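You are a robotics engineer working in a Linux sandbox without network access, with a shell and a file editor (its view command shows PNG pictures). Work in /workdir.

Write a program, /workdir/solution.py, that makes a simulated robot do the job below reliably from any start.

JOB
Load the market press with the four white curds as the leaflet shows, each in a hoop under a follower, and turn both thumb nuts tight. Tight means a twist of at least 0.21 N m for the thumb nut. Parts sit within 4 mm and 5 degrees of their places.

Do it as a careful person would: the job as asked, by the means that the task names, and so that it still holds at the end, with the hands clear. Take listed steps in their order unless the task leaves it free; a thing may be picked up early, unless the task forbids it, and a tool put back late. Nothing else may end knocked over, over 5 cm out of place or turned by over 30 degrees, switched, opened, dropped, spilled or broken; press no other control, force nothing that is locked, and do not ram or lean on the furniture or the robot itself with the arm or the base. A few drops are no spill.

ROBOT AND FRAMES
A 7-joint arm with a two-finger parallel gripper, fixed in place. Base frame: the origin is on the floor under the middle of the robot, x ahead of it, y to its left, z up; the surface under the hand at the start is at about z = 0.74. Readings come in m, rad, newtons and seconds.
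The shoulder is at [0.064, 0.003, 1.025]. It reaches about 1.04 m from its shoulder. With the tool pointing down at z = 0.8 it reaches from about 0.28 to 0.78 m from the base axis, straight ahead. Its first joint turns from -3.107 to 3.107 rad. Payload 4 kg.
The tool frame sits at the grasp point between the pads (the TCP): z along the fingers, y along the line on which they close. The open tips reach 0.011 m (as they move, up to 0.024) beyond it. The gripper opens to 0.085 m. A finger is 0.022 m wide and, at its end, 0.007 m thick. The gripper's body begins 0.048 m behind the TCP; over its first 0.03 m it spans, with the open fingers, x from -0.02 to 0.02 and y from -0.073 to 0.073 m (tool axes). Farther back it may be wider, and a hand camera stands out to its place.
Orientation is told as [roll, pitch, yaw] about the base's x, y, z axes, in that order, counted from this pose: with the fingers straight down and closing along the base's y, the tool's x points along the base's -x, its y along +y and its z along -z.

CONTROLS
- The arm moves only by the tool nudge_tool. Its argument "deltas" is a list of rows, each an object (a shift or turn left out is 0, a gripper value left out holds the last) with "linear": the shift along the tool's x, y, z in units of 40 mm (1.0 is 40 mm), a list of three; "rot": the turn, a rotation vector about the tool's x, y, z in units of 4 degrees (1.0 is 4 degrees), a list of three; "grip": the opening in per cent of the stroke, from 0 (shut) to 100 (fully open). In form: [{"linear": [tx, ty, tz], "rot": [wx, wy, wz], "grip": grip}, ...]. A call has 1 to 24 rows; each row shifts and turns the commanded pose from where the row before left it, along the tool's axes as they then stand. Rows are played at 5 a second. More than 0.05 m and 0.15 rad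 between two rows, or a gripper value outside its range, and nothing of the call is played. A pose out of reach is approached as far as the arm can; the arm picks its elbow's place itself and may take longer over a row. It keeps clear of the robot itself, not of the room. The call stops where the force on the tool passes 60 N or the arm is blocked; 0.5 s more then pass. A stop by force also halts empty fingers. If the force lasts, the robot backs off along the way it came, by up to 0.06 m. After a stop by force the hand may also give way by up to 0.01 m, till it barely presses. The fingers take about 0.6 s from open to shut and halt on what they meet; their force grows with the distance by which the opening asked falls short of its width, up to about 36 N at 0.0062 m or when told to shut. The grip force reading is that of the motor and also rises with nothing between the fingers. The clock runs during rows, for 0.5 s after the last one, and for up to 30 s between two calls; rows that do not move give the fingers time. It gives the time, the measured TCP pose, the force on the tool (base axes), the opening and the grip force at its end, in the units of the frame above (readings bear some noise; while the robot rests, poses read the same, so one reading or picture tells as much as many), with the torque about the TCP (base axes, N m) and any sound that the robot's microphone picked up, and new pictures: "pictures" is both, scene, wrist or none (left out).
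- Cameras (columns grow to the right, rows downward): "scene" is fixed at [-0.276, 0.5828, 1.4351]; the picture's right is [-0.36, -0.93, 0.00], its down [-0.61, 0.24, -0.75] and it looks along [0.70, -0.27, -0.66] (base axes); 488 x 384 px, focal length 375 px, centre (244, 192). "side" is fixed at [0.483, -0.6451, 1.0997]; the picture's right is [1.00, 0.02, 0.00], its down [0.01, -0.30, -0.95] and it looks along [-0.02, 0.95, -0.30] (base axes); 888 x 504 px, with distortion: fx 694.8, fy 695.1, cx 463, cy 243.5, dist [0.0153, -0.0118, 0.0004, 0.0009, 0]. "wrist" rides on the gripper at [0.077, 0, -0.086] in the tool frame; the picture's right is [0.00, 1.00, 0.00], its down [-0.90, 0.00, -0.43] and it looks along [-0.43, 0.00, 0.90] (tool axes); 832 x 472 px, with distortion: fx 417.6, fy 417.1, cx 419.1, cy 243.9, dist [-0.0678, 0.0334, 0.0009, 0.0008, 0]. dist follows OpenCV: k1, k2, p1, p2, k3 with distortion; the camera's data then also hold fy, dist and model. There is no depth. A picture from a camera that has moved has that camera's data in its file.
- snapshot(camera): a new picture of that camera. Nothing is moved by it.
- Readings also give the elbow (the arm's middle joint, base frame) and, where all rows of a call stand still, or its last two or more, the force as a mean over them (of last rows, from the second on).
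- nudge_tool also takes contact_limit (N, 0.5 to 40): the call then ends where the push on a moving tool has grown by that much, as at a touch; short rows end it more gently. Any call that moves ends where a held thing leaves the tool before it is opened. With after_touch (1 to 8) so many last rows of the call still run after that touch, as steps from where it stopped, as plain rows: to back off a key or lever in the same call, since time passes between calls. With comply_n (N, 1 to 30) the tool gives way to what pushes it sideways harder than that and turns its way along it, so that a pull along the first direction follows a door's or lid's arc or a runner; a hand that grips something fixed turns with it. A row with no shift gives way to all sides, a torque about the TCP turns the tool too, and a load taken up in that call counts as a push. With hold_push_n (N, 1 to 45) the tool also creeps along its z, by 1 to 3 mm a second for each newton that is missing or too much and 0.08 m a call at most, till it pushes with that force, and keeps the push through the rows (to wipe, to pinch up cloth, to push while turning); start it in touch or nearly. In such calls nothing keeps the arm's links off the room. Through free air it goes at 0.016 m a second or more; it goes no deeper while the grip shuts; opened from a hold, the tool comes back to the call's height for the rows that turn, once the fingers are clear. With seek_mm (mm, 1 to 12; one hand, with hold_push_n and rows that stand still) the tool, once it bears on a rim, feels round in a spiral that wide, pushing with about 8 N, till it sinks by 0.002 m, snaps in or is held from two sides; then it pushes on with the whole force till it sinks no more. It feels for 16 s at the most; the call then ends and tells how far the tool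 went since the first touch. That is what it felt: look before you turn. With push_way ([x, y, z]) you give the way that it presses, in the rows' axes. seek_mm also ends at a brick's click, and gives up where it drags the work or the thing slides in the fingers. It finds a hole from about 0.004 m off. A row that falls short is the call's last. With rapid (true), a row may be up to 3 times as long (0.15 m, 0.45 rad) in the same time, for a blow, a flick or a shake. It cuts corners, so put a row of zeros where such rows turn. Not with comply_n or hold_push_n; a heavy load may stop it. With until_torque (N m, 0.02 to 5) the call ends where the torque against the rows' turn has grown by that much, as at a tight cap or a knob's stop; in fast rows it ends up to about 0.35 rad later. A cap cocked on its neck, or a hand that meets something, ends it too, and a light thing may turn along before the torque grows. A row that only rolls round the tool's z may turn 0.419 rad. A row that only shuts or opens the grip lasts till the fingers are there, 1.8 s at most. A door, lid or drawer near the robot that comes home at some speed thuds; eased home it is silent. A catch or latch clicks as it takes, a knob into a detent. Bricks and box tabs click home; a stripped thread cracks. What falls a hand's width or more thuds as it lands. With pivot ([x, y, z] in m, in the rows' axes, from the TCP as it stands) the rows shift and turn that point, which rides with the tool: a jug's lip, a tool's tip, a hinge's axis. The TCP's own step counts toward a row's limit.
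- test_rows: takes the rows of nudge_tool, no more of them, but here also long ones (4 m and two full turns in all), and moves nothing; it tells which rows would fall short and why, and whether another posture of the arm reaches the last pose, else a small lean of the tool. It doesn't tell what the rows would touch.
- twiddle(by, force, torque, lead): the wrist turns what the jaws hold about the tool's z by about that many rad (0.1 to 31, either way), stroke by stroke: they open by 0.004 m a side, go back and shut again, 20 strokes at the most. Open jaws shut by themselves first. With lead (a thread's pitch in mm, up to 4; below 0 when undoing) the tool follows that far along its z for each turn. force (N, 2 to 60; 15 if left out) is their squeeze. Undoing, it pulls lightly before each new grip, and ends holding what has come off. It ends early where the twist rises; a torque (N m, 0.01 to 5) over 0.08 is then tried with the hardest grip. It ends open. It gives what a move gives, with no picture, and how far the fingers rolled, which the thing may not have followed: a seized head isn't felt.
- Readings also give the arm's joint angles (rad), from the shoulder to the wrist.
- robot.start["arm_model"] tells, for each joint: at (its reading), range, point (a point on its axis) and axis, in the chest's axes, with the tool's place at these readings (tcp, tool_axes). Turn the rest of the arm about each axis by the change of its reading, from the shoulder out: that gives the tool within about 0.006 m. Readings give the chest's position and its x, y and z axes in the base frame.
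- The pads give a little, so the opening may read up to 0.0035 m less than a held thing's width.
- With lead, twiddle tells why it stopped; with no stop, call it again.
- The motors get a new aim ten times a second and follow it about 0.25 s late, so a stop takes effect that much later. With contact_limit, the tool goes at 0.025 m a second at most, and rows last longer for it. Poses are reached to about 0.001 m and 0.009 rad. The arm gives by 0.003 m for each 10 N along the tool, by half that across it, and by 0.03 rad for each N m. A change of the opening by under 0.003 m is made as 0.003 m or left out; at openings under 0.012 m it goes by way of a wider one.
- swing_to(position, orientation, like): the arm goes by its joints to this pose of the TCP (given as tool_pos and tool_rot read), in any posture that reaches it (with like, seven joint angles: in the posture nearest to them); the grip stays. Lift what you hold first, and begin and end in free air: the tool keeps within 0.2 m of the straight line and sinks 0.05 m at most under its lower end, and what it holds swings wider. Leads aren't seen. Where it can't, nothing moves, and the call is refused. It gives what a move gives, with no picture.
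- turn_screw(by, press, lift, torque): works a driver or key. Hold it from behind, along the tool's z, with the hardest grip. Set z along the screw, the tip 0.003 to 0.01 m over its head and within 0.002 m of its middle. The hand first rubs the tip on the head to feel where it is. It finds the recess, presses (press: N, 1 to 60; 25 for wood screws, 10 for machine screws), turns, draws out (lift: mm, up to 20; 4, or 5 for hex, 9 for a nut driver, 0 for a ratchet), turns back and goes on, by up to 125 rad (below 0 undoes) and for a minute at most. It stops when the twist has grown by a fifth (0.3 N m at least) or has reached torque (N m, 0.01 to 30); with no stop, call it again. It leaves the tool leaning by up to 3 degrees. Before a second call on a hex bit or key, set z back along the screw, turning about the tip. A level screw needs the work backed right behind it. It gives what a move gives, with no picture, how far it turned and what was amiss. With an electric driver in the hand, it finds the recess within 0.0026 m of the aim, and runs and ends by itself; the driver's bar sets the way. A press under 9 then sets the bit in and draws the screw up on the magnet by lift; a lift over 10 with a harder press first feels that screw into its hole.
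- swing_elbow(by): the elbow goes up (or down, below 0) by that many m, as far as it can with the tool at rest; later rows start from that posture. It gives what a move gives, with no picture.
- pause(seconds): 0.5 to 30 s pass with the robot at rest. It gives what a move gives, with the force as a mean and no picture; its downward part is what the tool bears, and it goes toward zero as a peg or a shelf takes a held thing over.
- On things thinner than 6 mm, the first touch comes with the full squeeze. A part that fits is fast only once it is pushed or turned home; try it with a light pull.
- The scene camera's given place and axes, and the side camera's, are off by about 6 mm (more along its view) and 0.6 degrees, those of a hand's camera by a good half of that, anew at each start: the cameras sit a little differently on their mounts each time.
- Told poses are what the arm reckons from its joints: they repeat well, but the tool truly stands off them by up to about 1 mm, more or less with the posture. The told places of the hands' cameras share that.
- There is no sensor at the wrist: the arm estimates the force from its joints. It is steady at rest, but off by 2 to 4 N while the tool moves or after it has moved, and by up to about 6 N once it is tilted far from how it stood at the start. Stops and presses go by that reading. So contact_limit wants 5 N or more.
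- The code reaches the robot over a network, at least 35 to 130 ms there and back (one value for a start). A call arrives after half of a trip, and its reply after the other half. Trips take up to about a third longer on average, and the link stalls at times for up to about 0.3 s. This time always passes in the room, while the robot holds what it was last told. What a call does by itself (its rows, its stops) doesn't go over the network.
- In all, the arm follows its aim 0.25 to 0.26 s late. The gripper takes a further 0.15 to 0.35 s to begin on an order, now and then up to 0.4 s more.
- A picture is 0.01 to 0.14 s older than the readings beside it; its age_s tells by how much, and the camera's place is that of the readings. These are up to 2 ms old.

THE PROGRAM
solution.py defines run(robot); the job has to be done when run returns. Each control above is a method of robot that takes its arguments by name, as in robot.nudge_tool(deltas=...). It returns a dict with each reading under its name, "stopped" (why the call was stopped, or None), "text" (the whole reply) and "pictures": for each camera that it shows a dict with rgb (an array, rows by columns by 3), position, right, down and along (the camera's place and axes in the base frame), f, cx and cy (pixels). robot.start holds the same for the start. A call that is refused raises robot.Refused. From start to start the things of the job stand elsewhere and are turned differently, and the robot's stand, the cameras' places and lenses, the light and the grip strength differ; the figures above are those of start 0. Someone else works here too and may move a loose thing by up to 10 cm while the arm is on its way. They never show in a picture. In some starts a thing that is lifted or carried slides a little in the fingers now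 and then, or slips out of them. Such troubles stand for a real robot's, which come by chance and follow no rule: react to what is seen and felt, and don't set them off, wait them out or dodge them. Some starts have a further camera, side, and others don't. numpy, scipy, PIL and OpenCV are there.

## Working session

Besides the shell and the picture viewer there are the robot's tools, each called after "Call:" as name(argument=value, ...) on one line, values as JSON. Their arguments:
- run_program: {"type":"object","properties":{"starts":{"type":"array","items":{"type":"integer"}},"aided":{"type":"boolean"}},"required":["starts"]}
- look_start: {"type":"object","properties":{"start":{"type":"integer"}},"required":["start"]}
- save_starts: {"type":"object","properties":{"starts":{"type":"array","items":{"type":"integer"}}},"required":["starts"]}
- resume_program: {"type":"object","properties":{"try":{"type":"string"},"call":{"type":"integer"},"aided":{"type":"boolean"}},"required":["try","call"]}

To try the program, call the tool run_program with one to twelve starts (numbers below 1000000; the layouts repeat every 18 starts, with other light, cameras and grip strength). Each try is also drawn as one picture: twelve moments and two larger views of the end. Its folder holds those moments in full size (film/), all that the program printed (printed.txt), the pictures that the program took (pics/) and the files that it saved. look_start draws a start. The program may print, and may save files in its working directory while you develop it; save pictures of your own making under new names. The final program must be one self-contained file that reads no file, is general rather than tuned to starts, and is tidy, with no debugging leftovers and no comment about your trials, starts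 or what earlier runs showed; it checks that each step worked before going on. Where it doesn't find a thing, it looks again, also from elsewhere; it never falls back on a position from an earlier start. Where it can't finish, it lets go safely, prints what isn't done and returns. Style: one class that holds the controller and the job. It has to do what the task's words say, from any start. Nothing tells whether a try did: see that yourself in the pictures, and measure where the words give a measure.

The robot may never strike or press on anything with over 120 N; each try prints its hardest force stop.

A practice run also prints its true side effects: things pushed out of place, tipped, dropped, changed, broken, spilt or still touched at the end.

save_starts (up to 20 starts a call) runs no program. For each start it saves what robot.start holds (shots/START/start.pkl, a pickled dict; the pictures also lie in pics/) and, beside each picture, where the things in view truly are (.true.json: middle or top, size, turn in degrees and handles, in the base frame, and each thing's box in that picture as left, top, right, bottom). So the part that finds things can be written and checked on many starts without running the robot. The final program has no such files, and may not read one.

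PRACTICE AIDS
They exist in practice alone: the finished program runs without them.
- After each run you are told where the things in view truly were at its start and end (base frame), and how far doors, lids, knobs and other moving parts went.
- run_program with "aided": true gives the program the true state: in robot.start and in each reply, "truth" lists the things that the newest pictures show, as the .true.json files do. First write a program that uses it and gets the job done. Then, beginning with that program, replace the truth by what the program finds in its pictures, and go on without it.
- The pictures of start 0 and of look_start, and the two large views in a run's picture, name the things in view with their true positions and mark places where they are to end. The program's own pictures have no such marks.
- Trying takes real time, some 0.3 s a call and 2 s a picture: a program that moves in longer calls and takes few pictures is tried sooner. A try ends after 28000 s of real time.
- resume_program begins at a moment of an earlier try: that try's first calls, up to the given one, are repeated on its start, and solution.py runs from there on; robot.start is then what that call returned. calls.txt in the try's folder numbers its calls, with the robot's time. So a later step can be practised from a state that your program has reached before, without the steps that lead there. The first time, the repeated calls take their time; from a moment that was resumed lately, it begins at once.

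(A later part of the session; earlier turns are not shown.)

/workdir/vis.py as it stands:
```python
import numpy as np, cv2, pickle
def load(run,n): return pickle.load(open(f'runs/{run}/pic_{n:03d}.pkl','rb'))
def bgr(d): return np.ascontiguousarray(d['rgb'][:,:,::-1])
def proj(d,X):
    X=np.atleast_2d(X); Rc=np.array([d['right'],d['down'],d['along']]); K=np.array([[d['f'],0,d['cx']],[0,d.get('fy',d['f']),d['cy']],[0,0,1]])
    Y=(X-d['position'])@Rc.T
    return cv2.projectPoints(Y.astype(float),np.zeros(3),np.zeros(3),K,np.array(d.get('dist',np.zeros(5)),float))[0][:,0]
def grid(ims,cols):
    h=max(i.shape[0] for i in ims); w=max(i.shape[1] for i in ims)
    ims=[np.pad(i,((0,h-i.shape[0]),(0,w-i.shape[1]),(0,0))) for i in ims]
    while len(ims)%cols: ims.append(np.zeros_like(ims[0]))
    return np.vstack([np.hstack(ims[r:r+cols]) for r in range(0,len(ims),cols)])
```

```bash
cd /workdir && cat lv.py crop.py show.py tv.py e_mix.py; echo; grep -n "twiddle\|STAIR\|==== step 17\|MISHAP\|Traceback\|Error" runs/018_start5/log.txt | cut -c1-330
```

```text
"""lv.py RUN firstpic lastpic [exclude-regex] [width]: compact log view"""
import sys,re
a,b=int(sys.argv[2]),int(sys.argv[3]); ex=sys.argv[4] if sys.argv[4:] and sys.argv[4] else '^$'; W=int(sys.argv[5]) if sys.argv[5:] else 150; n=-1; out=''
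for l in open(f'runs/{sys.argv[1]}/log.txt'):
    t=re.sub(r'^\[\d+ \d+s\] ','',l.rstrip())
    if t.startswith('pic '):
        n=int(t[4:])
        if a<=n<=b: out+=' p%d'%n
    elif a<=n<=b and not re.search(ex,t) and not t.startswith('  '):
        t=re.sub(r'; the commanded pose[^\[]*',' ',t); t=re.sub(r'\s+',' ',t).replace('[ ','[').replace(' ]',']').replace('the force on the tool changed by as much as was asked','touch'); out+='\n'+t[:W]
print(out)
"""crop.py [cN] [sSIZE] [ov] RUN n:x,y,w ..."""
from tv import *
ims=[]; cols=4; size=380; ov=False
for a in sys.argv[1:]:
    if a=='ov': ov=True; continue
    if a[0]=='c': cols=int(a[1:]); continue
    if a[0]=='s': size=int(a[1:]); continue
    if '_' in a: run=a; continue
    n,*r=a.split(':'); x,y,w=map(int,r[0].split(',')) if r else (420,280,140)
    v=pic(run,int(n)); items=[]
    if ov:
        nx=pic(run,int(n)+1)
        if v.held: h=nx.held or v.held; items.append((as_held(h.shape,v.gap),compose(v.tool,h.grip)))
        items+=[(t.shape,t.pose) for t in nx.built[-3:]]
    k=size/2/w; im=draw(v,items,k); x,y,w=int(x*k),int(y*k),size//2
    im=np.pad(im,((w,w),(w,w),(0,0)))[y:y+2*w,x:x+2*w].copy(); cv2.putText(im,n,(5,20),0,0.7,(0,255,255),2); ims.append(im)
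cv2.imwrite('v/a.png',grid(ims,cols))
from tv import *
run=sys.argv[1]; ims=[]; cols=2; sc=0.8; ov=True
for a in sys.argv[2:]:
    if a[0]=='c': cols=int(a[1:]); continue
    if a[0]=='s': sc=float(a[1:]); continue
    if a=='raw': ov=False; continue
    v=pic(run,int(a)); items=[]
    if ov and v.held: items.append((v.held.shape,compose(v.tool,v.held.grip)))
    if ov and v.built: items.append((v.built[-1].shape,v.built[-1].pose))
    im=cv2.resize(draw(v,items),None,fx=sc,fy=sc,interpolation=cv2.INTER_AREA); cv2.putText(im,a,(5,20),0,0.7,(0,255,255),2); ims.append(im)
cv2.imwrite('v/a.png',grid(ims,cols))
import glob,pickle,os,sys,time
exec(''.join(open(f).read() for f in sorted(glob.glob('src/[0-5]*.py'))))
from vis import grid
np.set_printoptions(suppress=True,linewidth=200,precision=2)
c_,s_=np.cos(0.44509),np.sin(0.44509)
MOUNT=(np.array([0.0768,0,-0.0862]),np.array([[0,-c_,-s_],[1,0,0],[0,-s_,c_]]))
def views_of(run,cal=8):
    V=[]
    for f in sorted(glob.glob(f'runs/{run}/pic_*.pkl')):
        V.append(pickle.load(open(f,'rb')))
    cam=Record(mount=MOUNT,correction=(np.zeros(3),np.eye(3)),table=None,margin=41); D=V; V=[make_view(d,d['gap'],cam) for d in D[:cal]]
    cf=f'runs/{run}/cal.pkl'
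    if not os.path.exists(cf): pickle.dump(camera_correction(V[:cal]),open(cf,'wb'))
    fix=pickle.load(open(cf,'rb')); tab=table_colour(V[:cal])
    cam=Record(mount=MOUNT,correction=fix,table=tab,margin=7); V=[make_view(d,d['gap'],cam) for d in D]
    for v,d in zip(V,D): v.tag=d['tag']
    return V
def mapimg(v):
    im=v.rgb[:,:,::-1]*0.25
    for k,c in dict(white=(255,255,255),red=(0,0,255),green=(0,255,0),brass=(0,255,255),board=(120,60,0)).items(): im=im+colour_map(v,k)[...,None]*np.array(c)*0.75
    im[v.free==0]=(90,0,90)
    return np.clip(im,0,255).astype(np.uint8)

def draw(v,items,scale=1,crop=None):
    im=cv2.resize(v.rgb[:,:,::-1],None,fx=scale,fy=scale,interpolation=cv2.INTER_CUBIC)
    for shape,pose in items:
        c=contour(v,shape,pose)
        for u,k in zip(c.pixels,c.marked):
            cv2.circle(im,tuple(np.round(((u+0.5)*scale-0.5)*16).astype(int).tolist()),12,(255,0,255) if k else (0,255,0),-1,cv2.LINE_AA,4)
    if crop is not None:
        u=(project(v,items[0][1][0])*scale).astype(int); im=np.pad(im,((crop,crop),(crop,crop),(0,0))); u=np.clip(u,0,[832*scale,472*scale]).astype(int); im=im[u[1]:u[1]+2*crop,u[0]:u[0]+2*crop]
    return np.ascontiguousarray(im)

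SHAPES = {s.name: s for s in (PLANK, BAR, HOOP, CURD, FOLLOWER, NUT, STAND, LEAFLET)}
def unpack(d): return None if d is None else Record(**{**d, 'shape': SHAPES[d['shape']]})
def pic(run,n,cam=None):
    d=pickle.load(open(f'runs/{run}/pic_{n:03d}.pkl','rb')); d['rgb']=cv2.imdecode(d['png'],1); st=d['state']
    v=make_view(d,d['gap'],cam or Record(**st['camera'])); v.who=d['who']; v.truth=d['truth']; v.gap=d['gap']
    v.built=[unpack(t) for t in st['built']]; v.loose=[unpack(t) for t in st['loose']]; v.stand=unpack(st['stand']); v.held=unpack(st['held']); v.leaflet=unpack(st['leaflet']); v.camera=Record(**st['camera'])
    return v
def width_of(v,pose):
    best=[]
    for sy in np.arange(0.86,1.01,0.02):
        sh=as_held(CURD,0.046*sy); p=fit([v],sh,pose,(0.003,0.003,0.001,0.01,0.01,0.01),(12,8,5,3,3)); mm,ww=edge_offsets(v,sh,contour(v,sh,p),3)
        best.append((((1-np.minimum(mm**2,2)/2)*ww).sum(),sy))
    return max(best)[1]
def curd_test(job,k):
    job.survey(); job.mark()
    step=job.steps[3]; job.built=[]; done=[]
    step=Record(**{**vars(step),'guide':None})
    job.release_for=lambda *a: Record(cost=0)
    ways=[('A',[[47.5,44.5,41.5]]),('B1',[[47.5,44.5,41.5,42.8]]),('B2',[[47.5],[45.3],[42.3]]),('B3',[[46.5,44.3,41.3,41.9]])]
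    for name,calls in ways[k:]+ways[:k]:
        job.loose=[t for t in job.loose if not any(np.linalg.norm(t.pose[0]-d)<0.03 for d in done)]
        for attempt in range(3):
            try:
                thing,views=job.find(step); grasp=job.approach(step,thing,views); break
            except RuntimeError: pass
        done.append(thing.pose[0])
        job.move(straight(job.aim,grasp.start)); job.feel(grasp.tool)
        pose=compose(grasp.tool,invert(grasp.hold)); out=[]
        for n in range(80):
            for rows in calls:
                t0=job.reply['time_s']; job.note(job.robot.nudge_tool(deltas=[{'grip':0.1*a/STROKE} for a in rows]))
            g,f,d=job.gap,job.reply['grasp_force'],job.reply['time_s']-t0
            job.note(job.robot.nudge_tool(deltas=[{},{},{}]))
            out.append('%.1f/%.1f/%.1f'%(g*1000,f,d)+('>%.1f'%(job.gap*1000) if abs(job.gap-g)>0.0005 else ''))
            job.note(job.robot.nudge_tool(deltas=[{'grip':68}]))
            if n%8==7:
                w=width_of(job.look(),pose); out.append('[%.0f]'%(100*w))
                if w<0.97: break
        job.say('RESULT',name,'t%.0f'%np.degrees(tilt_of(pose[1])),' '.join(out))
        job.move(straight(job.aim,grasp.start))
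def stair(job,nut):
    job.centre_on(nut); job.grip(0.018); job.look(); out=['%.2f'%job.reply['ft_torque'][2]]
    for i in range(14):
        job.follow([(job.aim[0],job.aim[1]@spin(0.05*UP))]); out.append('%.2f'%job.reply['ft_torque'][2])
        if i==4: job.look()
    job.say('STAIR',*out,job.gap); job.look(); job.grip(0.044); job.say('open',job.reply['ft_torque']); job.rise()
def EXPERIMENT(job):
    global TIGHT
    import re
    job.say(os.getcwd()); n=int(re.findall(r'\d+',os.getcwd())[-1])
    if n in CURD_STARTS: return curd_test(job,n%4)
    job.run()
    for nut in job.built[-2:]: stair(job,nut)
    if n%2==0:
        TIGHT=0.8
        for nut in job.built[-2:]: job.centre_on(nut); job.turn_nut(nut,3.0); job.rise()
        for nut in job.built[-2:]: stair(job,nut)
CURD_STARTS=(18,19,20,21,25,27)

634:[734 992s] ==== step 17 real 1553
644:[749 1075s] twiddle 18.85 [ 0.5  0.  -1.3] [  0.1   0.4 -90.4] 14.137 6 None [-1.1, 0.6, -1.3] [-0.17, -0.12, 0.07] None
651:[759 1152s] twiddle 18.85 [-0.   0.7 -2.1] [ -0.1  -1.  139.1] 16.406 6 None [1.8, 0.3, 0.6] [-0.25, 0.27, 0.07] None
661:[775 1203s] twiddle 8.37 [ 0.3  0.9 -0.1] [  -0.     0.9 -119. ] 8.36 4 None [1.1, 0.7, -1.3] [-0.09, 0.12, 0.06] None
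680:[806 1301s] twiddle 18.85 [ 0.5  0.9 -1.6] [  0.4  -0.7 -79.7] 13.963 5 None [1.2, 0.7, 0.8] [-0.29, -0.03, 0.04] None
687:[816 1375s] twiddle 18.85 [ 1.   0.1 -1.6] [ -0.4  -0.7 144.3] 13.561 6 None [1.9, 1.9, 0.6] [-0.36, 0.18, 0.04] None
697:[832 1412s] twiddle 8.52 [-0.2  1.  -0.4] [   0.2   -0.5 -177.5] 4.102 3 the twist at the wrist rose to the torque asked for [1.5, 1.3, -0.6] [-0.26, 0.19, -0.06] None
707:[848 1443s] twiddle 2.5 [0.2 0.5 0.1] [  0.   -0.1 -45.9] 0.646 2 the twist at the wrist rose to the torque asked for [2.1, 1.8, -1.8] [-0.26, 0.21, 0.01] None
715:[861 1470s] twiddle 2.5 [-0.2  0.3  0.8] [-0.  -0.1  2.6] 0.0 2 the twist at the wrist rose to the torque asked for [1.4, -1.3, -0.9] [0.19, 0.22, 0.04] None
726:[880 1503s] twiddle 2.5 [ 0.2 -0.1  0.6] [-0.2  0.2 -1.5] 0.017 2 the twist at the wrist rose to the torque asked for [1.2, 1.8, 0.6] [-0.4, 0.15, 0.03] None
732:[890 1530s] twiddle 2.5 [0.6 0.2 0.2] [-0.2  0.1  0.7] 0.017 2 the twist at the wrist rose to the torque asked for [2.1, 0.8, -0.6] [-0.07, 0.28, 0.18] None
733:[891 1532s] ==== step 17 real 3158
742:[918 1561s] STAIR 0.39 0.72 0.65 0.70 0.53 0.47 0.39 0.35 0.30 0.22 0.18 0.06 0.05 0.05 0.34 0.0276
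758:[955 1597s] STAIR -0.03 0.07 0.10 0.18 0.19 -0.02 0.05 0.04 0.09 0.13 0.51 0.31 0.25 0.40 0.45 0.0288
```

```bash
cd /workdir && grep -n "twiddle\|STAIR\|==== step 17\|MISHAP\|Traceback\|Error" runs/018_start8/log.txt | cut -c1-330
```

```text
288:[351 508s] MISHAP the fingers did not shut on the plank
450:[537 742s] MISHAP the curd could not be made out
670:[789 1044s] ==== step 17 real 1692
680:[804 1127s] twiddle 18.85 [ 0.7  0.8 -1.9] [  0.2   0.8 -90. ] 14.137 6 None [2.3, -0.4, 0.3] [-0.03, 0.22, -0.13] None
687:[814 1202s] twiddle 18.85 [-0.1  0.7 -3.3] [  0.8  -0.3 139.5] 16.406 6 None [-0.9, 1.2, -0.8] [-0.2, -0.43, -0.2] None
694:[824 1237s] twiddle 5.98 [-0.1  1.7 -1.1] [   0.     0.4 -162.6] 5.969 3 None [0.6, 1.1, -1.5] [-0.27, -0.17, -0.22] None
710:[849 1332s] twiddle 18.85 [ 0.4  0.8 -2. ] [  0.4  -0.1 -80.3] 13.963 5 None [0.1, -0.4, -1.8] [-0.04, -0.15, -0.12] None
719:[862 1406s] twiddle 18.85 [-0.4  0.8 -1.5] [   1.    -0.3 -166.1] 13.125 6 None [-0.9, 1.7, -0.5] [-0.56, -0.33, -0.04] None
726:[872 1434s] twiddle 11.63 [-0.5  0.5 -0.1] [   0.2   -0.6 -146.9] 3.508 3 the twist at the wrist rose to the torque asked for [0.5, -0.6, 1.0] [0.05, -0.08, -0.12] None
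732:[882 1459s] twiddle 2.5 [ 0.5  1.9 -0.1] [ 0.3  0.1 -5. ] 0.017 2 the twist at the wrist rose to the torque asked for [-0.1, 1.0, 0.0] [-0.39, -0.28, -0.13] None
740:[895 1490s] twiddle 2.5 [ 0.4  1.  -0. ] [  0.4  -0.1 -75.2] 1.187 3 the twist at the wrist rose to the torque asked for [-0.9, 0.1, -0.7] [-0.2, -0.27, -0.03] None
746:[905 1514s] twiddle 2.5 [ 0.3  0.2 -0.3] [  0.6  -0.4 -11.4] 0.035 2 the twist at the wrist rose to the torque asked for [-0.6, -0.8, 0.6] [0.07, -0.34, -0.15] None
754:[918 1546s] twiddle 2.5 [ 0.   0.8 -0.2] [  0.3  -0.3 -50.6] 1.571 3 the twist at the wrist rose to the torque asked for [-0.3, 0.3, -1.6] [-0.26, -0.17, -0.1] None
755:[919 1548s] ==== step 17 real 3160
764:[946 1574s] STAIR -0.08 0.19 -0.11 0.01 -0.14 -0.14 -0.42 0.20 0.71 0.54 0.57 0.19 0.54 0.40 0.38 0.0301
781:[986 1611s] STAIR -0.51 -0.40 0.05 -0.01 -0.08 0.22 0.06 -0.05 0.32 -0.17 0.28 -0.03 -0.09 -0.19 0.29 0.0281
792:[1002 1648s] twiddle 3.0 [-1.  -1.9  0.2] [ -0.3   0.2 176.5] 3.002 3 None [-0.3, 0.1, -0.2] [-0.16, -0.23, -0.26] None
800:[1015 1680s] twiddle 3.0 [-0.6 -0.  -0.1] [ -0.4  -0.3 -39. ] 1.326 2 the twist at the wrist rose to the torque asked for [-0.8, 0.5, -1.5] [-0.08, -0.28, -0.25] None
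811:[1046 1710s] STAIR -0.03 0.07 -0.02 0.12 0.05 -0.06 -0.20 -0.07 -0.25 -0.15 -0.05 -0.14 -0.05 0.31 0.36 0.0295
827:[1083 1744s] STAIR 0.00 0.14 0.00 0.05 0.05 0.16 0.19 -0.02 -0.22 0.03 -0.12 0.01 -0.03 -0.35 -0.23 0.0295
```

```bash
cd /workdir && ls runs/018_start8 | grep -v "pic_\|state_" ; ls runs/018_start8/film; cat runs/018_start8/printed.txt; tail -5 runs/018_start8/calls.txt | cut -c1-300; python3 lv.py 018_start5 180 300 "" 170
```

```text
calls.txt
film
film.png
log.txt
pics
printed.txt
solution.py
00_0s.png
01_39s.png
02_119s.png
03_176s.png
04_281s.png
05_384s.png
06_603s.png
07_827s.png
08_1026s.png
09_1269s.png
10_1568s.png
11_1749s.png
Trying again: the fingers did not shut on the plank.
Trying again: the curd could not be made out.
1083 1744.5 s nudge_tool
1084 1745.6 s pause
1085 1745.7 s snapshot
1086 1747.3 s nudge_tool
1087 1748.8 s nudge_tool
 p180
close [-0.1 -0.2 -0.2] [0. 0. 0.] 1.02 0.99 p181
between [-0. 0.4 -0.2] [-0.1 -0.2 0.] 0.98
grip 0.016 0.028 35.9 p182
shut [-0.2 0.5 0.5] [0. -0.7 0.4] 0.91 p183
in hand [-0.2 0. 0.6] [-0. 0.9 -0.1] 0.85 [-27.382 0.577 19.211] 0.028 36.2
release 0.01 0.05 0.0007 [0.919 0.533 0.954 -0.075 0. 0.003] p184 p185
in hand [-0.2 0.1 -0.4] [0. -0.6 0.] 0.82 [-27.587 0.632 18.85] 0.028 36.2
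stand [-0.5 0.4 0.1] [0. 0. -0.3] 0.85
error [-116.8 49.7 -50.4] [0.5 -0.4 -0.2] p186
in hand [0.1 0. 0.2] [0. 0.3 -0.1] 0.88 [-27.44 0.644 19.03] 0.028 36.0
stand [0.1 -0.1 0.] [0. 0. 0.1] 0.86
error [0.5 0.7 -12.3] [-0.2 -0.1 -0.1] p187
in hand [0. -0. 0.1] [-0. 0.1 0.] 0.87 [-27.425 0.631 19.151] 0.028 35.5
stand [0. -0. -0.] [-0. 0. 0.] 0.88
error [0.5 -0.7 -0.] [0.1 0.1 -0.]
lowered True [1.4 -0.1 -0.4] [-0.2 0. 0.1] [1.4, 1.5, -0.7] p188
in hand [0.8 0. -0.1] [0. -0. -0.] 0.87 [-26.663 0.65 19.013] 0.028 36.0
above -0.0
grip 0.04 0.04 0.0 p189 p190
placed [1.4 -0.2 -0.2] [-0.7 -0.5 0.] 0.97
==== step 15 real 1352 p191 p192
seen thumb nut [47 545 760] t0 0.92; thumb nut [0 572 760] t0 0.90
grasp thumb nut 0.02 0.015 0.054000000000000006 [1.674 0.575 0.778 0.238 -0. 0.] [0. 0. 0.018] [0. 0. 0.]
grip 0.054 0.054 0.1 p193
close [-0.1 -0.1 -0.1] [0. 0. -0.] 0.92 0.94 p194
between [0.2 -0.8 -0.4] [0.2 0. 0.] 0.98
grip 0.018 0.028 32.7 p195
shut [-0.6 0.7 1.] [-0.2 0.7 0.1] 1.0 p196
in hand [-0. -0.1 0.] [-0. 0.1 0.] 1.0 [-0.597 0.696 19.496] 0.028 32.5
release 0.01 0.05 0.0007 [0.945 0.409 0.982 0.068 0.003 0.014] p197 p198
in hand [-0. -0. 0.] [-0. 0. 0.] 0.91 [-0.597 0.69 19.502] 0.028 32.4
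stand [0.2 -0.1 -0.2] [0. -0. 0.6] 0.87
error [-101.1 63.5 -49.3] [0.1 -0.2 0.] p199
in hand [-0. 0. -0.] [-0. -0.1 0.] 0.89 [-0.598 0.699 19.467] 0.028 32.3
stand [0. -0.1 -0.1] [0. -0. -0.] 0.84
error [0. -0.6 -12.4] [-0.1 -0. 0.2] p200
in hand [-0. 0. -0.] [-0.1 -0.1 0.] 0.91 [-0.599 0.703 19.438] 0.028 32.5
stand [0.9 -0.8 -0.] [0. -0. -0.7] 0.86
error [-0. -0.7 -0.] [-0. -0. -0.3]
lowered True [0.8 -0.5 0.4] [-0.1 0.2 -0.1] [0.6, 2.3, -0.2] p201
in hand [0. 0. 0.] [-0. -0. -0.] 0.92 [-0.599 0.71 19.475] 0.028 32.7
above 0.2
grip 0.042 0.042 0.1 p202 p203
placed [-0.4 -0.5 -1.1] [0.6 0.2 0.1] 0.94
==== step 16 real 1457 p204 p205
seen thumb nut [47 545 760] t0 0.91
grasp thumb nut 0.01 0.05 0.054000000000000006 [1.595 0.545 0.778 -0.021 -0. 0.] [0. 0. 0.018] [0. 0. 0.]
grip 0.054 0.054 0.0 p206
close [-0.1 -0.3 -0.] [0. 0. 0.] 0.93 0.95 p207
between [-0.2 -0.5 -0.5] [0.4 0. 0.] 0.96
grip 0.018 0.03 35.5 p208
shut [-0.5 0.6 -0.3] [-0.1 0.8 -0.2] 0.94 p209
in hand [-0. 0. 0.1] [-0.1 0.2 0.] 0.96 [-0.454 0.615 18.195] 0.03 35.8
release 0.01 0.05 0.0007 [0.907 0.604 0.98 -0.075 0.004 0.016] p210 p211
in hand [-0. -0. -0.] [0. 0.1 0.] 0.88 [-0.455 0.605 18.193] 0.03 36.0
stand [-1.3 1.2 0.2] [0. 0. 0.] 0.81
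error [-89.2 82.3 -51.4] [0.2 -0.2 0.] p212
in hand [0. 0. 0.1] [-0.1 0.1 0.] 0.9 [-0.454 0.642 18.259] 0.03 36.2
stand [0. -0. 0.1] [-0. 0. 0.] 0.8
error [-0.9 -0.5 -11.6] [-0. 0.2 0.2] p213
in hand [-0. 0. -0.] [-0. 0.1 0.] 0.83 [-0.455 0.644 18.255] 0.03 35.7
stand [-0.1 -0. 0.] [-0. 0. -0.] 0.82
error [0.4 -0.1 -0.7] [-0.1 0.3 0.2]
lowered True [0.7 -0.2 -0.] [0. 0.4 0.3] [0.5, 0.5, 0.2] p214
in hand [-0. 0.1 -0.] [0. 0.4 -0.] 0.9 [-0.456 0.71 18.251] 0.03 35.9
above -0.4
grip 0.042 0.042 0.0 p215 p216
placed [-0.3 -0.6 -0.9] [0.8 -0.2 -0.] 0.97
==== step 17 real 1553
grip 0.044 0.0448 0.0 p217 p218
nut [430.829 476.453 962.746] [0.6 1.2 0.9] [0. 0. -0.] 0.75
centre [-0.8 -1.3 0.] [0.2 -0.1 0.1] p219
centre [-0.4 0.1 -0.4] [0.2 -0.1 0.1]
grip 0.018 0.0296 35.8
grip 0.044 0.0444 0.1
twiddle 18.85 [0.5 0. -1.3] [0.1 0.4 -90.4] 14.137 6 None [-1.1, 0.6, -1.3] [-0.17, -0.12, 0.07] None p220 p221
nut [430.91 476.414 959.233] [0.1 -0. -3.5] [-0. 0. 0.] 0.7
centre [-0.1 -0.1 2.9] [-0.2 -0.3 0.1] p222
centre [-0.1 -0.4 0.1] [0.2 0.3 0.1]
twiddle 18.85 [-0. 0.7 -2.1] [-0.1 -1. 139.1] 16.406 6 None [1.8, 0.3, 0.6] [-0.25, 0.27, 0.07] None p223 p224
nut [430.317 476.102 955.973] [-0.6 -0.3 -3.3] [0. -0. 0.] 0.64
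centre [-0.5 0.3 3.8] [0.2 -0.1 0.1] p225
centre [0.6 0.5 -0.1] [0.2 -0.1 0.1] p226
centre [-0.7 0.3 -0.3] [-0.3 -0.2 0.1] p227
twiddle 8.37 [0.3 0.9 -0.1] [-0. 0.9 -119.] 8.36 4 None [1.1, 0.7, -1.3] [-0.09, 0.12, 0.06] None p228 p229
nut [430.973 476.412 954.187] [0.7 0.3 -1.8] [0. 0. -0.] 0.73
centre [-1. -0.2 1.3] [-0.3 -0.2 0.] p230
centre [-0.2 -0.5 0.5] [0.2 -0.1 0.] p231
centre [0.1 -0.5 -0.6] [0.1 0.4 0.] p232
grip 0.044 0.0448 0.1 p233 p234
nut [300.613 330.247 961.912] [0.8 1.2 0.4] [0. 0. 0.] 0.7
centre [-0.5 -1.3 -0.2] [-0.3 0. -0.1] p235
centre [-0.6 -0.1 -0.1] [0.2 0.1 -0.1]
grip 0.018 0.0276 32.0
grip 0.044 0.044 0.1
twiddle 18.85 [0.5 0.9 -1.6] [0.4 -0.7 -79.7] 13.963 5 None [1.2, 0.7, 0.8] [-0.29, -0.03, 0.04] None p236 p237
nut [302.24 330.479 959.827] [1.6 0.2 -2.1] [0. -0. -0.] 0.46
centre [-1.2 0.3 2.9] [0.1 -0.1 -0.1] p238
centre [0.2 -0.6 -0.2] [0.1 -0.1 -0.1]
twiddle 18.85 [1. 0.1 -1.6] [-0.4 -0.7 144.3] 13.561 6 None [1.9, 1.9, 0.6] [-0.36, 0.18, 0.04] None p239 p240
nut [303.014 328.842 956.003] [0.8 -1.6 -3.8] [0. 0. -0.] 0.69
centre [-0.9 1.6 3.8] [-0.1 0.1 0.4] p241
centre [0.7 -0.3 -0.1] [-0.1 0.1 -0.1] p242
centre [-0.6 0.5 -0.4] [-0.1 0.1 -0.1] p243
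twiddle 8.52 [-0.2 1. -0.4] [0.2 -0.5 -177.5] 4.102 3 the twist at the wrist rose to the torque asked for [1.5, 1.3, -0.6] [-0.26, 0.19, -0.06] None
grip 0.044 0.0452 0.0 p244 p245
nut [433.076 474.634 954.978] [2.1 -1.8 0.8] [0. 0. -0.] 0.73
centre [-2.3 1.6 -0.1] [-0.1 -0.4 0.4] p246
centre [-0.7 -0.2 -0.2] [0.3 0.2 -0.1] p247
centre [0.3 -0. -0.3] [-0.2 0.1 -0.1]
twiddle 2.5 [0.2 0.5 0.1] [0. -0.1 -45.9] 0.646 2 the twist at the wrist rose to the torque asked for [2.1, 1.8, -1.8] [-0.26, 0.21, 0.01] None
grip 0.044 0.0432 0.0 p248 p249
nut [302.795 328.678 955.479] [-0.2 -0.2 -0.5] [0. 0. -0.] 0.7
centre [-0.5 -0.2 0.8] [0. 0.1 -0.1] p250
centre [0.2 -0. -0.5] [0. 0.1 -0.1]
twiddle 2.5 [-0.2 0.3 0.8] [-0. -0.1 2.6] 0.0 2 the twist at the wrist rose to the torque asked for [1.4, -1.3, -0.9] [0.19, 0.22, 0.04] None
grip 0.044 0.0432 0.1 p251 p252
nut [433.621 474.764 954.91] [0.5 0.1 -0.1] [0. 0. -0.] 0.7
centre [-0.8 -0.1 -0.] [-0.2 -0.3 -0.3] p253
centre [-1. -0.4 -0.1] [0.2 0.3 0.2] p254
centre [0.5 0.5 0.5] [-0.3 0.2 0.2] p255
twiddle 2.5 [0.2 -0.1 0.6] [-0.2 0.2 -1.5] 0.017 2 the twist at the wrist rose to the torque asked for [1.2, 1.8, 0.6] [-0.4, 0.15, 0.03] None
grip 0.044 0.0452 0.0 p256 p257
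nut [302.684 328.926 955.464] [-0.1 0.2 -0.] [0. 0. -0.] 0.65
centre [-0.4 -0.5 0.2] [0.1 -0.1 -0.3]
twiddle 2.5 [0.6 0.2 0.2] [-0.2 0.1 0.7] 0.017 2 the twist at the wrist rose to the torque asked for [2.1, 0.8, -0.6] [-0.07, 0.28, 0.18] None
==== step 17 real 3158
grip 0.044 0.0436 0.1 p258 p259
nut [302.814 328.684 955.14] [0.1 -0.2 -0.3] [0. 0. -0.] 0.7
centre [-0.6 0.3 0.2] [-0. 0. 0.2]
grip 0.018 0.0284 32.8 p260 p261
STAIR 0.39 0.72 0.65 0.70 0.53 0.47 0.39 0.35 0.30 0.22 0.18 0.06 0.05 0.05 0.34 0.0276 p262
grip 0.044 0.044 0.1
open [-0.2, 0.39, 0.15]
grip 0.044 0.044 0.1 p263 p264
nut [433.544 474.594 954.954] [-0.1 -0.2 0.] [0. 0. 0.] 0.82
centre [0.7 -0.5 0.2] [0. -0.4 0.1] p265
centre [-0.6 0.4 0.2] [-0.1 0.1 0.1] p266
centre [0.1 0.1 0.2] [-0.1 0.1 -0.3]
grip 0.018 0.0276 32.1 p267 p268
STAIR -0.03 0.07 0.10 0.18 0.19 -0.02 0.05 0.04 0.09 0.13 0.51 0.31 0.25 0.40 0.45 0.0288 p269
grip 0.044 0.0436 0.1
open [-0.18, 0.19, 0.16]
end real 3555
```

```bash
cd /workdir && python3 show.py 018_start5 raw 184 190 203 216 232 258 c3 s0.62; python3 -c "
import cv2,glob
f=sorted(glob.glob('runs/018_start5/film/*.png')); print(f); print(cv2.imread('runs/018_start5/film.png').shape)"
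```

```text
['runs/018_start5/film/00_0s.png', 'runs/018_start5/film/01_40s.png', 'runs/018_start5/film/02_115s.png', 'runs/018_start5/film/03_165s.png', 'runs/018_start5/film/04_229s.png', 'runs/018_start5/film/05_357s.png', 'runs/018_start5/film/06_493s.png', 'runs/018_start5/film/07_755s.png', 'runs/018_start5/film/08_885s.png', 'runs/018_start5/film/09_1075s.png', 'runs/018_start5/film/10_1375s.png', 'runs/018_start5/film/11_1602s.png']
(1000, 1280, 3)
```

View /workdir/v/a.png

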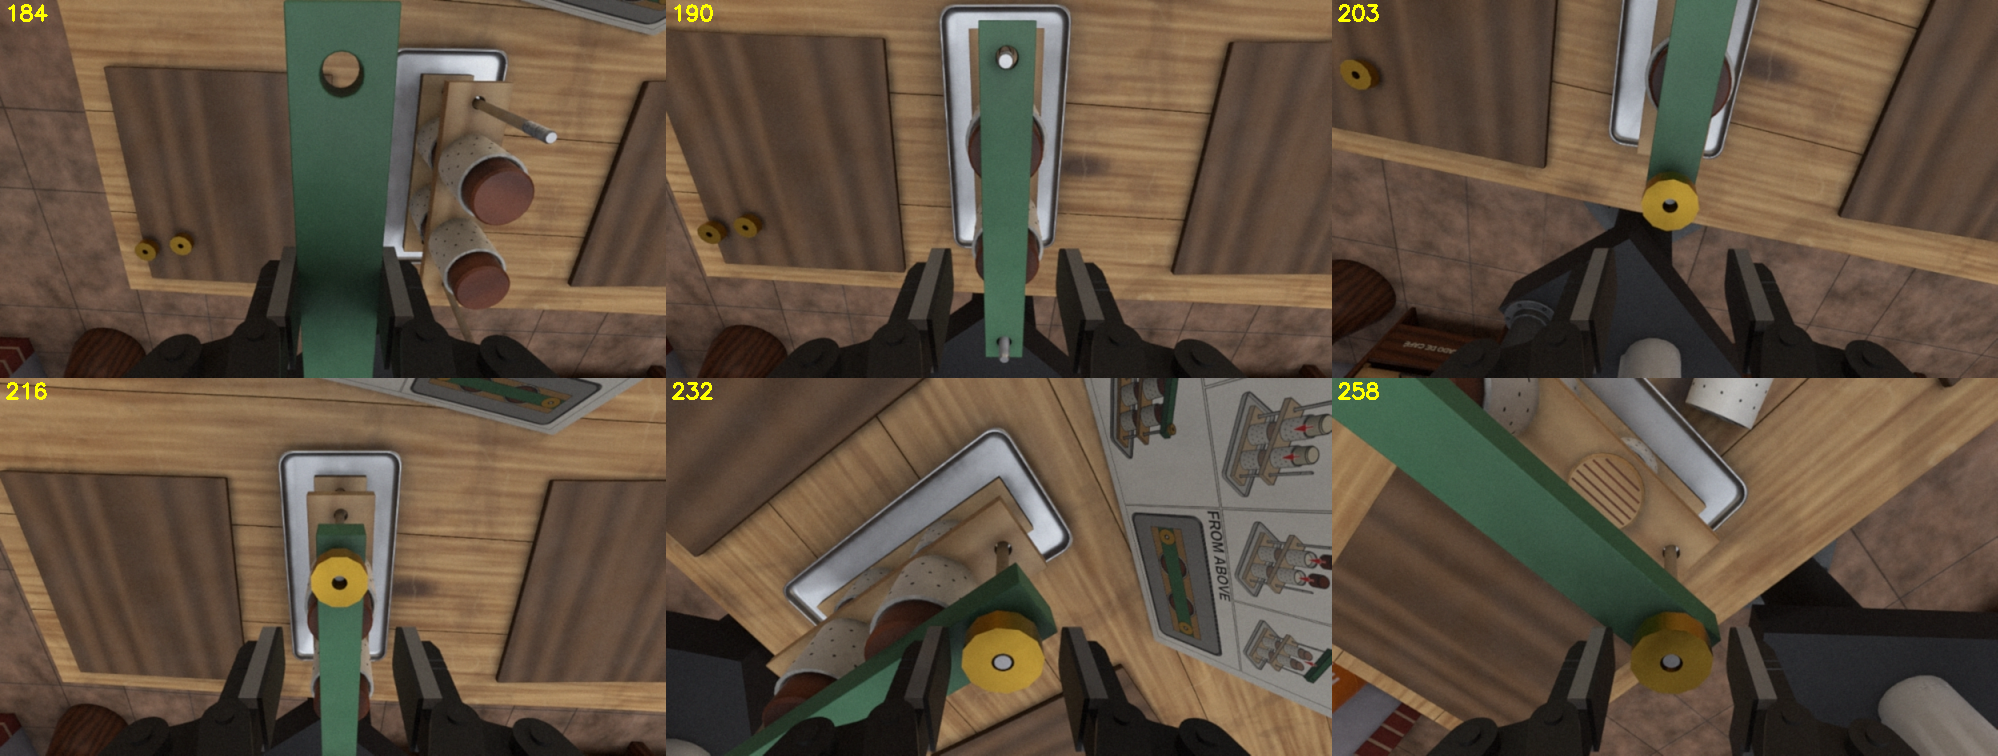

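View /workdir/runs/018_start5/film.png

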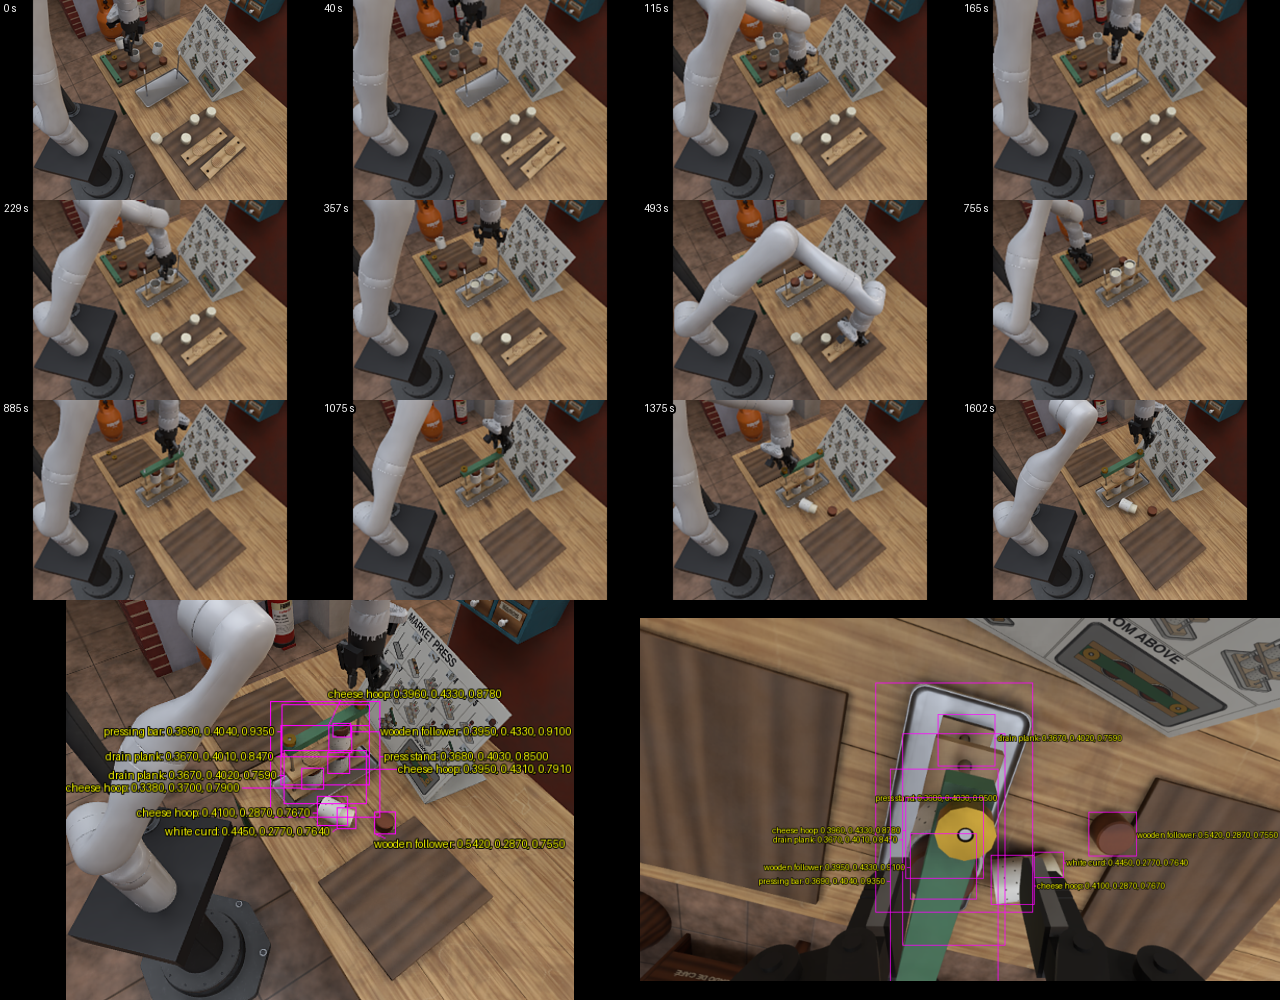

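```bash
cd /workdir && python3 show.py 018_start5 raw 233 234 235 236 237 239 c3 s0.7; grep -n "^\(79[0-9]\|80[0-9]\|81[0-6]\) " runs/018_start5/calls.txt | cut -c1-120 | tr '\n' ';'
```

```text
790:790 1216.2 s snapshot;791:791 1217.9 s nudge_tool;792:792 1221.8 s nudge_tool;793:793 1223.0 s nudge_tool;794:794 1224.6 s nudge_tool;795:795 1225.7 s pause;796:796 1225.8 s snapshot;797:797 1229.3 s nudge_tool;798:798 1230.4 s pause;799:799 1230.5 s snapshot;800:800 1231.5 s nudge_tool;801:801 1232.6 s pause;802:802 1232.7 s snapshot;803:803 1234.6 s nudge_tool;804:804 1239.0 s nudge_tool;805:805 1241.0 s nudge_tool;806:806 1301.0 s twiddle;807:807 1304.8 s nudge_tool;808:808 1305.9 s pause;809:809 1306.1 s snapshot;810:810 1309.5 s nudge_tool;811:811 1310.6 s pause;812:812 1310.8 s snapshot;813:813 1311.8 s nudge_tool;814:814 1312.9 s pause;815:815 1313.0 s snapshot;816:816 1374.7 s twiddle;
```

View /workdir/v/a.png

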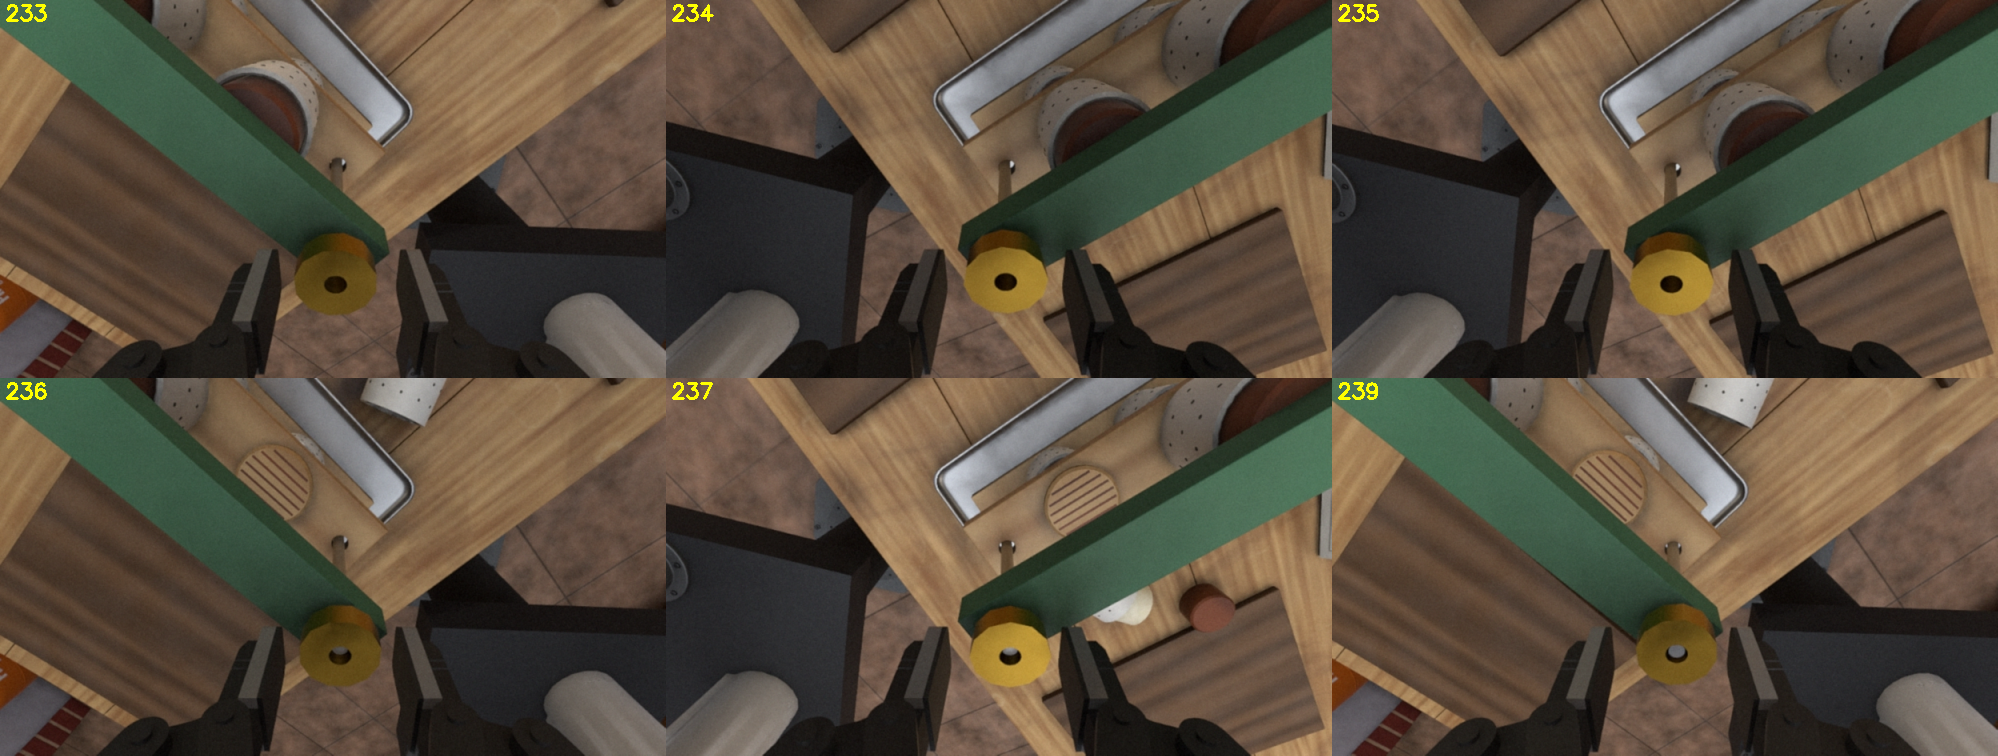

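```bash
cd /workdir && python3 lv.py 018_start7 196 300 "^in hand|^grip 0.04" 200; echo ------; python3 lv.py 018_start16 236 300 "^in hand|^grip 0.04" 200
```

```text
 p196
release 0.0 0.05 0.0007 [0.98 0.39 0.982 -0.035 0.002 0.002] p197 p198
stand [-0. -0. -0.] [0. -0. -0.1] 0.88
error [-96.7 70.7 -51.6] [-0. -0. -0.2] p199
stand [0.1 -0.1 -0.] [-0. -0. -0.] 0.89
error [-0.6 -0.5 -12.5] [-0.1 -0.1 0.3] p200
stand [-0. -0. -0.] [-0. -0. -0.] 0.89
error [0.1 0.5 0.3] [-0.1 -0.2 -0.2]
halt stopped in row 3: touch [1. 1. 6.5] [0.2 -0.3 -0.4] [3.3, 0.0, 2.4] 0.03
lowered False [1. 1. 6.5] [0.2 -0.3 -0.4] [3.3, 0.0, 2.4] p201
above 6.1
MISHAP the thumb nut caught on its way down p202
release 0.0 0.05 0.0007 [0.98 0.39 0.982 -0.037 -0.005 -0.003] p203 p204
stand [-0.2 0.1 0.] [-0. -0. -0.] 0.87
error [-96.4 71. -52.6] [0.1 0. 0.] p205
stand [0.1 0. -0.] [-0. -0. 0.1] 0.89
error [-0.5 -0.1 -12.5] [-0.1 -0.3 0.1] p206
stand [-0. 0. -0.] [-0. -0. 0.] 0.9
error [0.1 0. 0.3] [-0.2 0.1 0.1]
halt stopped in row 3: touch [0.5 0.1 5.4] [0.1 -0.1 -0.1] [1.7, 0.6, 0.1] 0.03
lowered False [0.5 0.1 5.4] [0.1 -0.1 -0.1] [1.7, 0.6, 0.1] p207
above 5.6
MISHAP the thumb nut caught on its way down p208
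release 0.0 0.05 0.0007 [0.981 0.39 0.982 -0.037 -0.008 -0.005] p209 p210
stand [-0. 1. 0.1] [0. 0. 0.5] 0.86
error [-96.4 71.1 -52.7] [0. 0.1 0.4] p211
stand [0. -0. 0.1] [-0. -0. -0.] 0.87
error [0.4 0.8 -11.9] [0.1 -0.4 -0.1] p212
stand [0.1 -0.9 0.] [-0. -0. -0.5] 0.88
error [-0.7 0.7 -0.4] [-0. 0.1 -0.1]
lowered True [0.3 -0.2 -1.4] [-0.1 -0. 0.] [2.6, -1.3, 1.7] p213
above -1.4 p214 p215
placed [-0.9 -0.3 -0.9] [-0.7 1.1 -0.1] 0.95
==== step 16 real 1500 p216 p217
seen thumb nut [59 617 760] t0 0.92
grasp thumb nut 0.01 0.05 0.054000000000000006 [1.572 0.617 0.779 -0.009 -0. 0.] [0. 0. 0.018] [0. 0. 0.]
grip 0.054 0.054 0.0 p218
close [0.5 -0.3 -0.] [0. 0. -0.] 0.92 0.94 p219
between [0.1 -0.4 -0.] [-0. 0.1 -0.] 0.96
grip 0.018 0.03 44.4 p220
shut [-0.6 -0.1 0.] [0.4 0.2 -0.2] 0.96 p221
release 0.01 0.05 0.0007 [0.689 0.534 0.982 0.084 -0.008 0.005] p222 p223
stand [-0.3 0.2 0.] [-0. 0. -0.1] 0.78
error [-82.4 87.1 -53.2] [-0.2 0.2 0.1] p224
stand [-0.1 -0.2 0.] [0. 0. 0.1] 0.84
error [-0.8 -0.2 -12.] [-0.2 -0.2 0.] p225
stand [-0.1 -0.1 -0.] [-0. 0. 0.] 0.84
error [-0.1 -0.4 0.] [0.2 -0. 0.]
lowered True [0.7 -0.1 -0.7] [0. -0.1 -0.1] [0.3, -1.2, 0.5] p226
above -0.9 p227 p228
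placed [-0.2 -0.4 -1.9] [0.6 0.2 -0.] 0.93
==== step 17 real 1591 p229 p230
nut [472.196 338.871 962.545] [0.7 0.3 -0.3] [0. -0. -0.] 0.88
centre [-1.6 0.4 0.3] [0.1 -0.3 0.2] p231
centre [-0.1 -0.2 0.4] [-0. 0.2 -0.3]
grip 0.018 0.03 45.2
twiddle 18.85 [1.1 0.7 -2.] [0.4 0.2 -110.1] 14.486 6 None [2.6, 0.2, 0.4] [-0.08, 0.27, -0.07] None
halt None [-0.6 -1.5 -1.4] [-0.1 -0.9 150.4] [2.3, 0.3, 0.8] 0.0449
Traceback (most recent call last):
RuntimeError: the arm did not get through (out of reach)

end real 1752
------
 p236 p237
nut [329.545 24.548 958.953] [0.2 0.5 -3.2] [-0. -0. -0.] 0.87
centre [0.6 -0.2 2.6] [-0. 0. -0.2] p238
centre [0.3 -0.2 1.] [-0. 0. 0.3] p239
centre [-0.2 0.1 -0.6] [-0. 0. -0.2]
twiddle 18.85 [-0.5 -0.4 -3.2] [0.2 0.4 160.] 16.057 6 None [-1.1, -0.6, -1.0] [0.1, -0.07, 0.1] None p240 p241
nut [329.303 24.243 955.69] [-0.2 -0.3 -3.3] [-0. -0. 0.] 0.82
centre [0.5 0.5 3.8] [-0.1 0.1 -0.] p242
centre [-0.6 -0.4 0.1] [-0.1 0. 0.] p243
centre [0.3 0.4 0.1] [0.2 -0.4 0.5]
twiddle 7.13 [-1.5 -0.4 -1.6] [0.7 0.5 -48.8] 7.138 4 None [-0.9, -1.1, -0.1] [0.3, -0.2, 0.03] None p244 p245
nut [329.4 24.506 954.379] [0.1 0.3 -1.3] [0. -0. 0.] 0.9
centre [-0.2 0.1 1.] [-0.2 0.1 -0.2] p246
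centre [-0.2 0.1 1.1] [-0.2 0.1 -0.2] p247
centre [-0. -0.5 -0.3] [0.5 -0. 0.3] p248 p249
nut [406.024 -155.627 962.731] [1.3 -0.3 1.1] [-0. -0. 0.] 0.85
centre [-1.1 0. -1.2] [-0.2 -0. 0.1] p250
centre [-0.3 0.5 -0.2] [-0.1 -0.1 0.1]
grip 0.018 0.03 22.3
twiddle 18.85 [-0.9 -1. -2.9] [0.1 0.5 -139.5] 15.01 6 None [-0.6, -0.2, -0.1] [0.11, -0.07, 0.01] None
halt None [-2.9 -0.9 -3.8] [0.2 -0.2 147.2] [-0.4, 0.2, 1.1] 0.0451
Traceback (most recent call last):
RuntimeError: the arm did not get through (out of reach)

end real 2524
```

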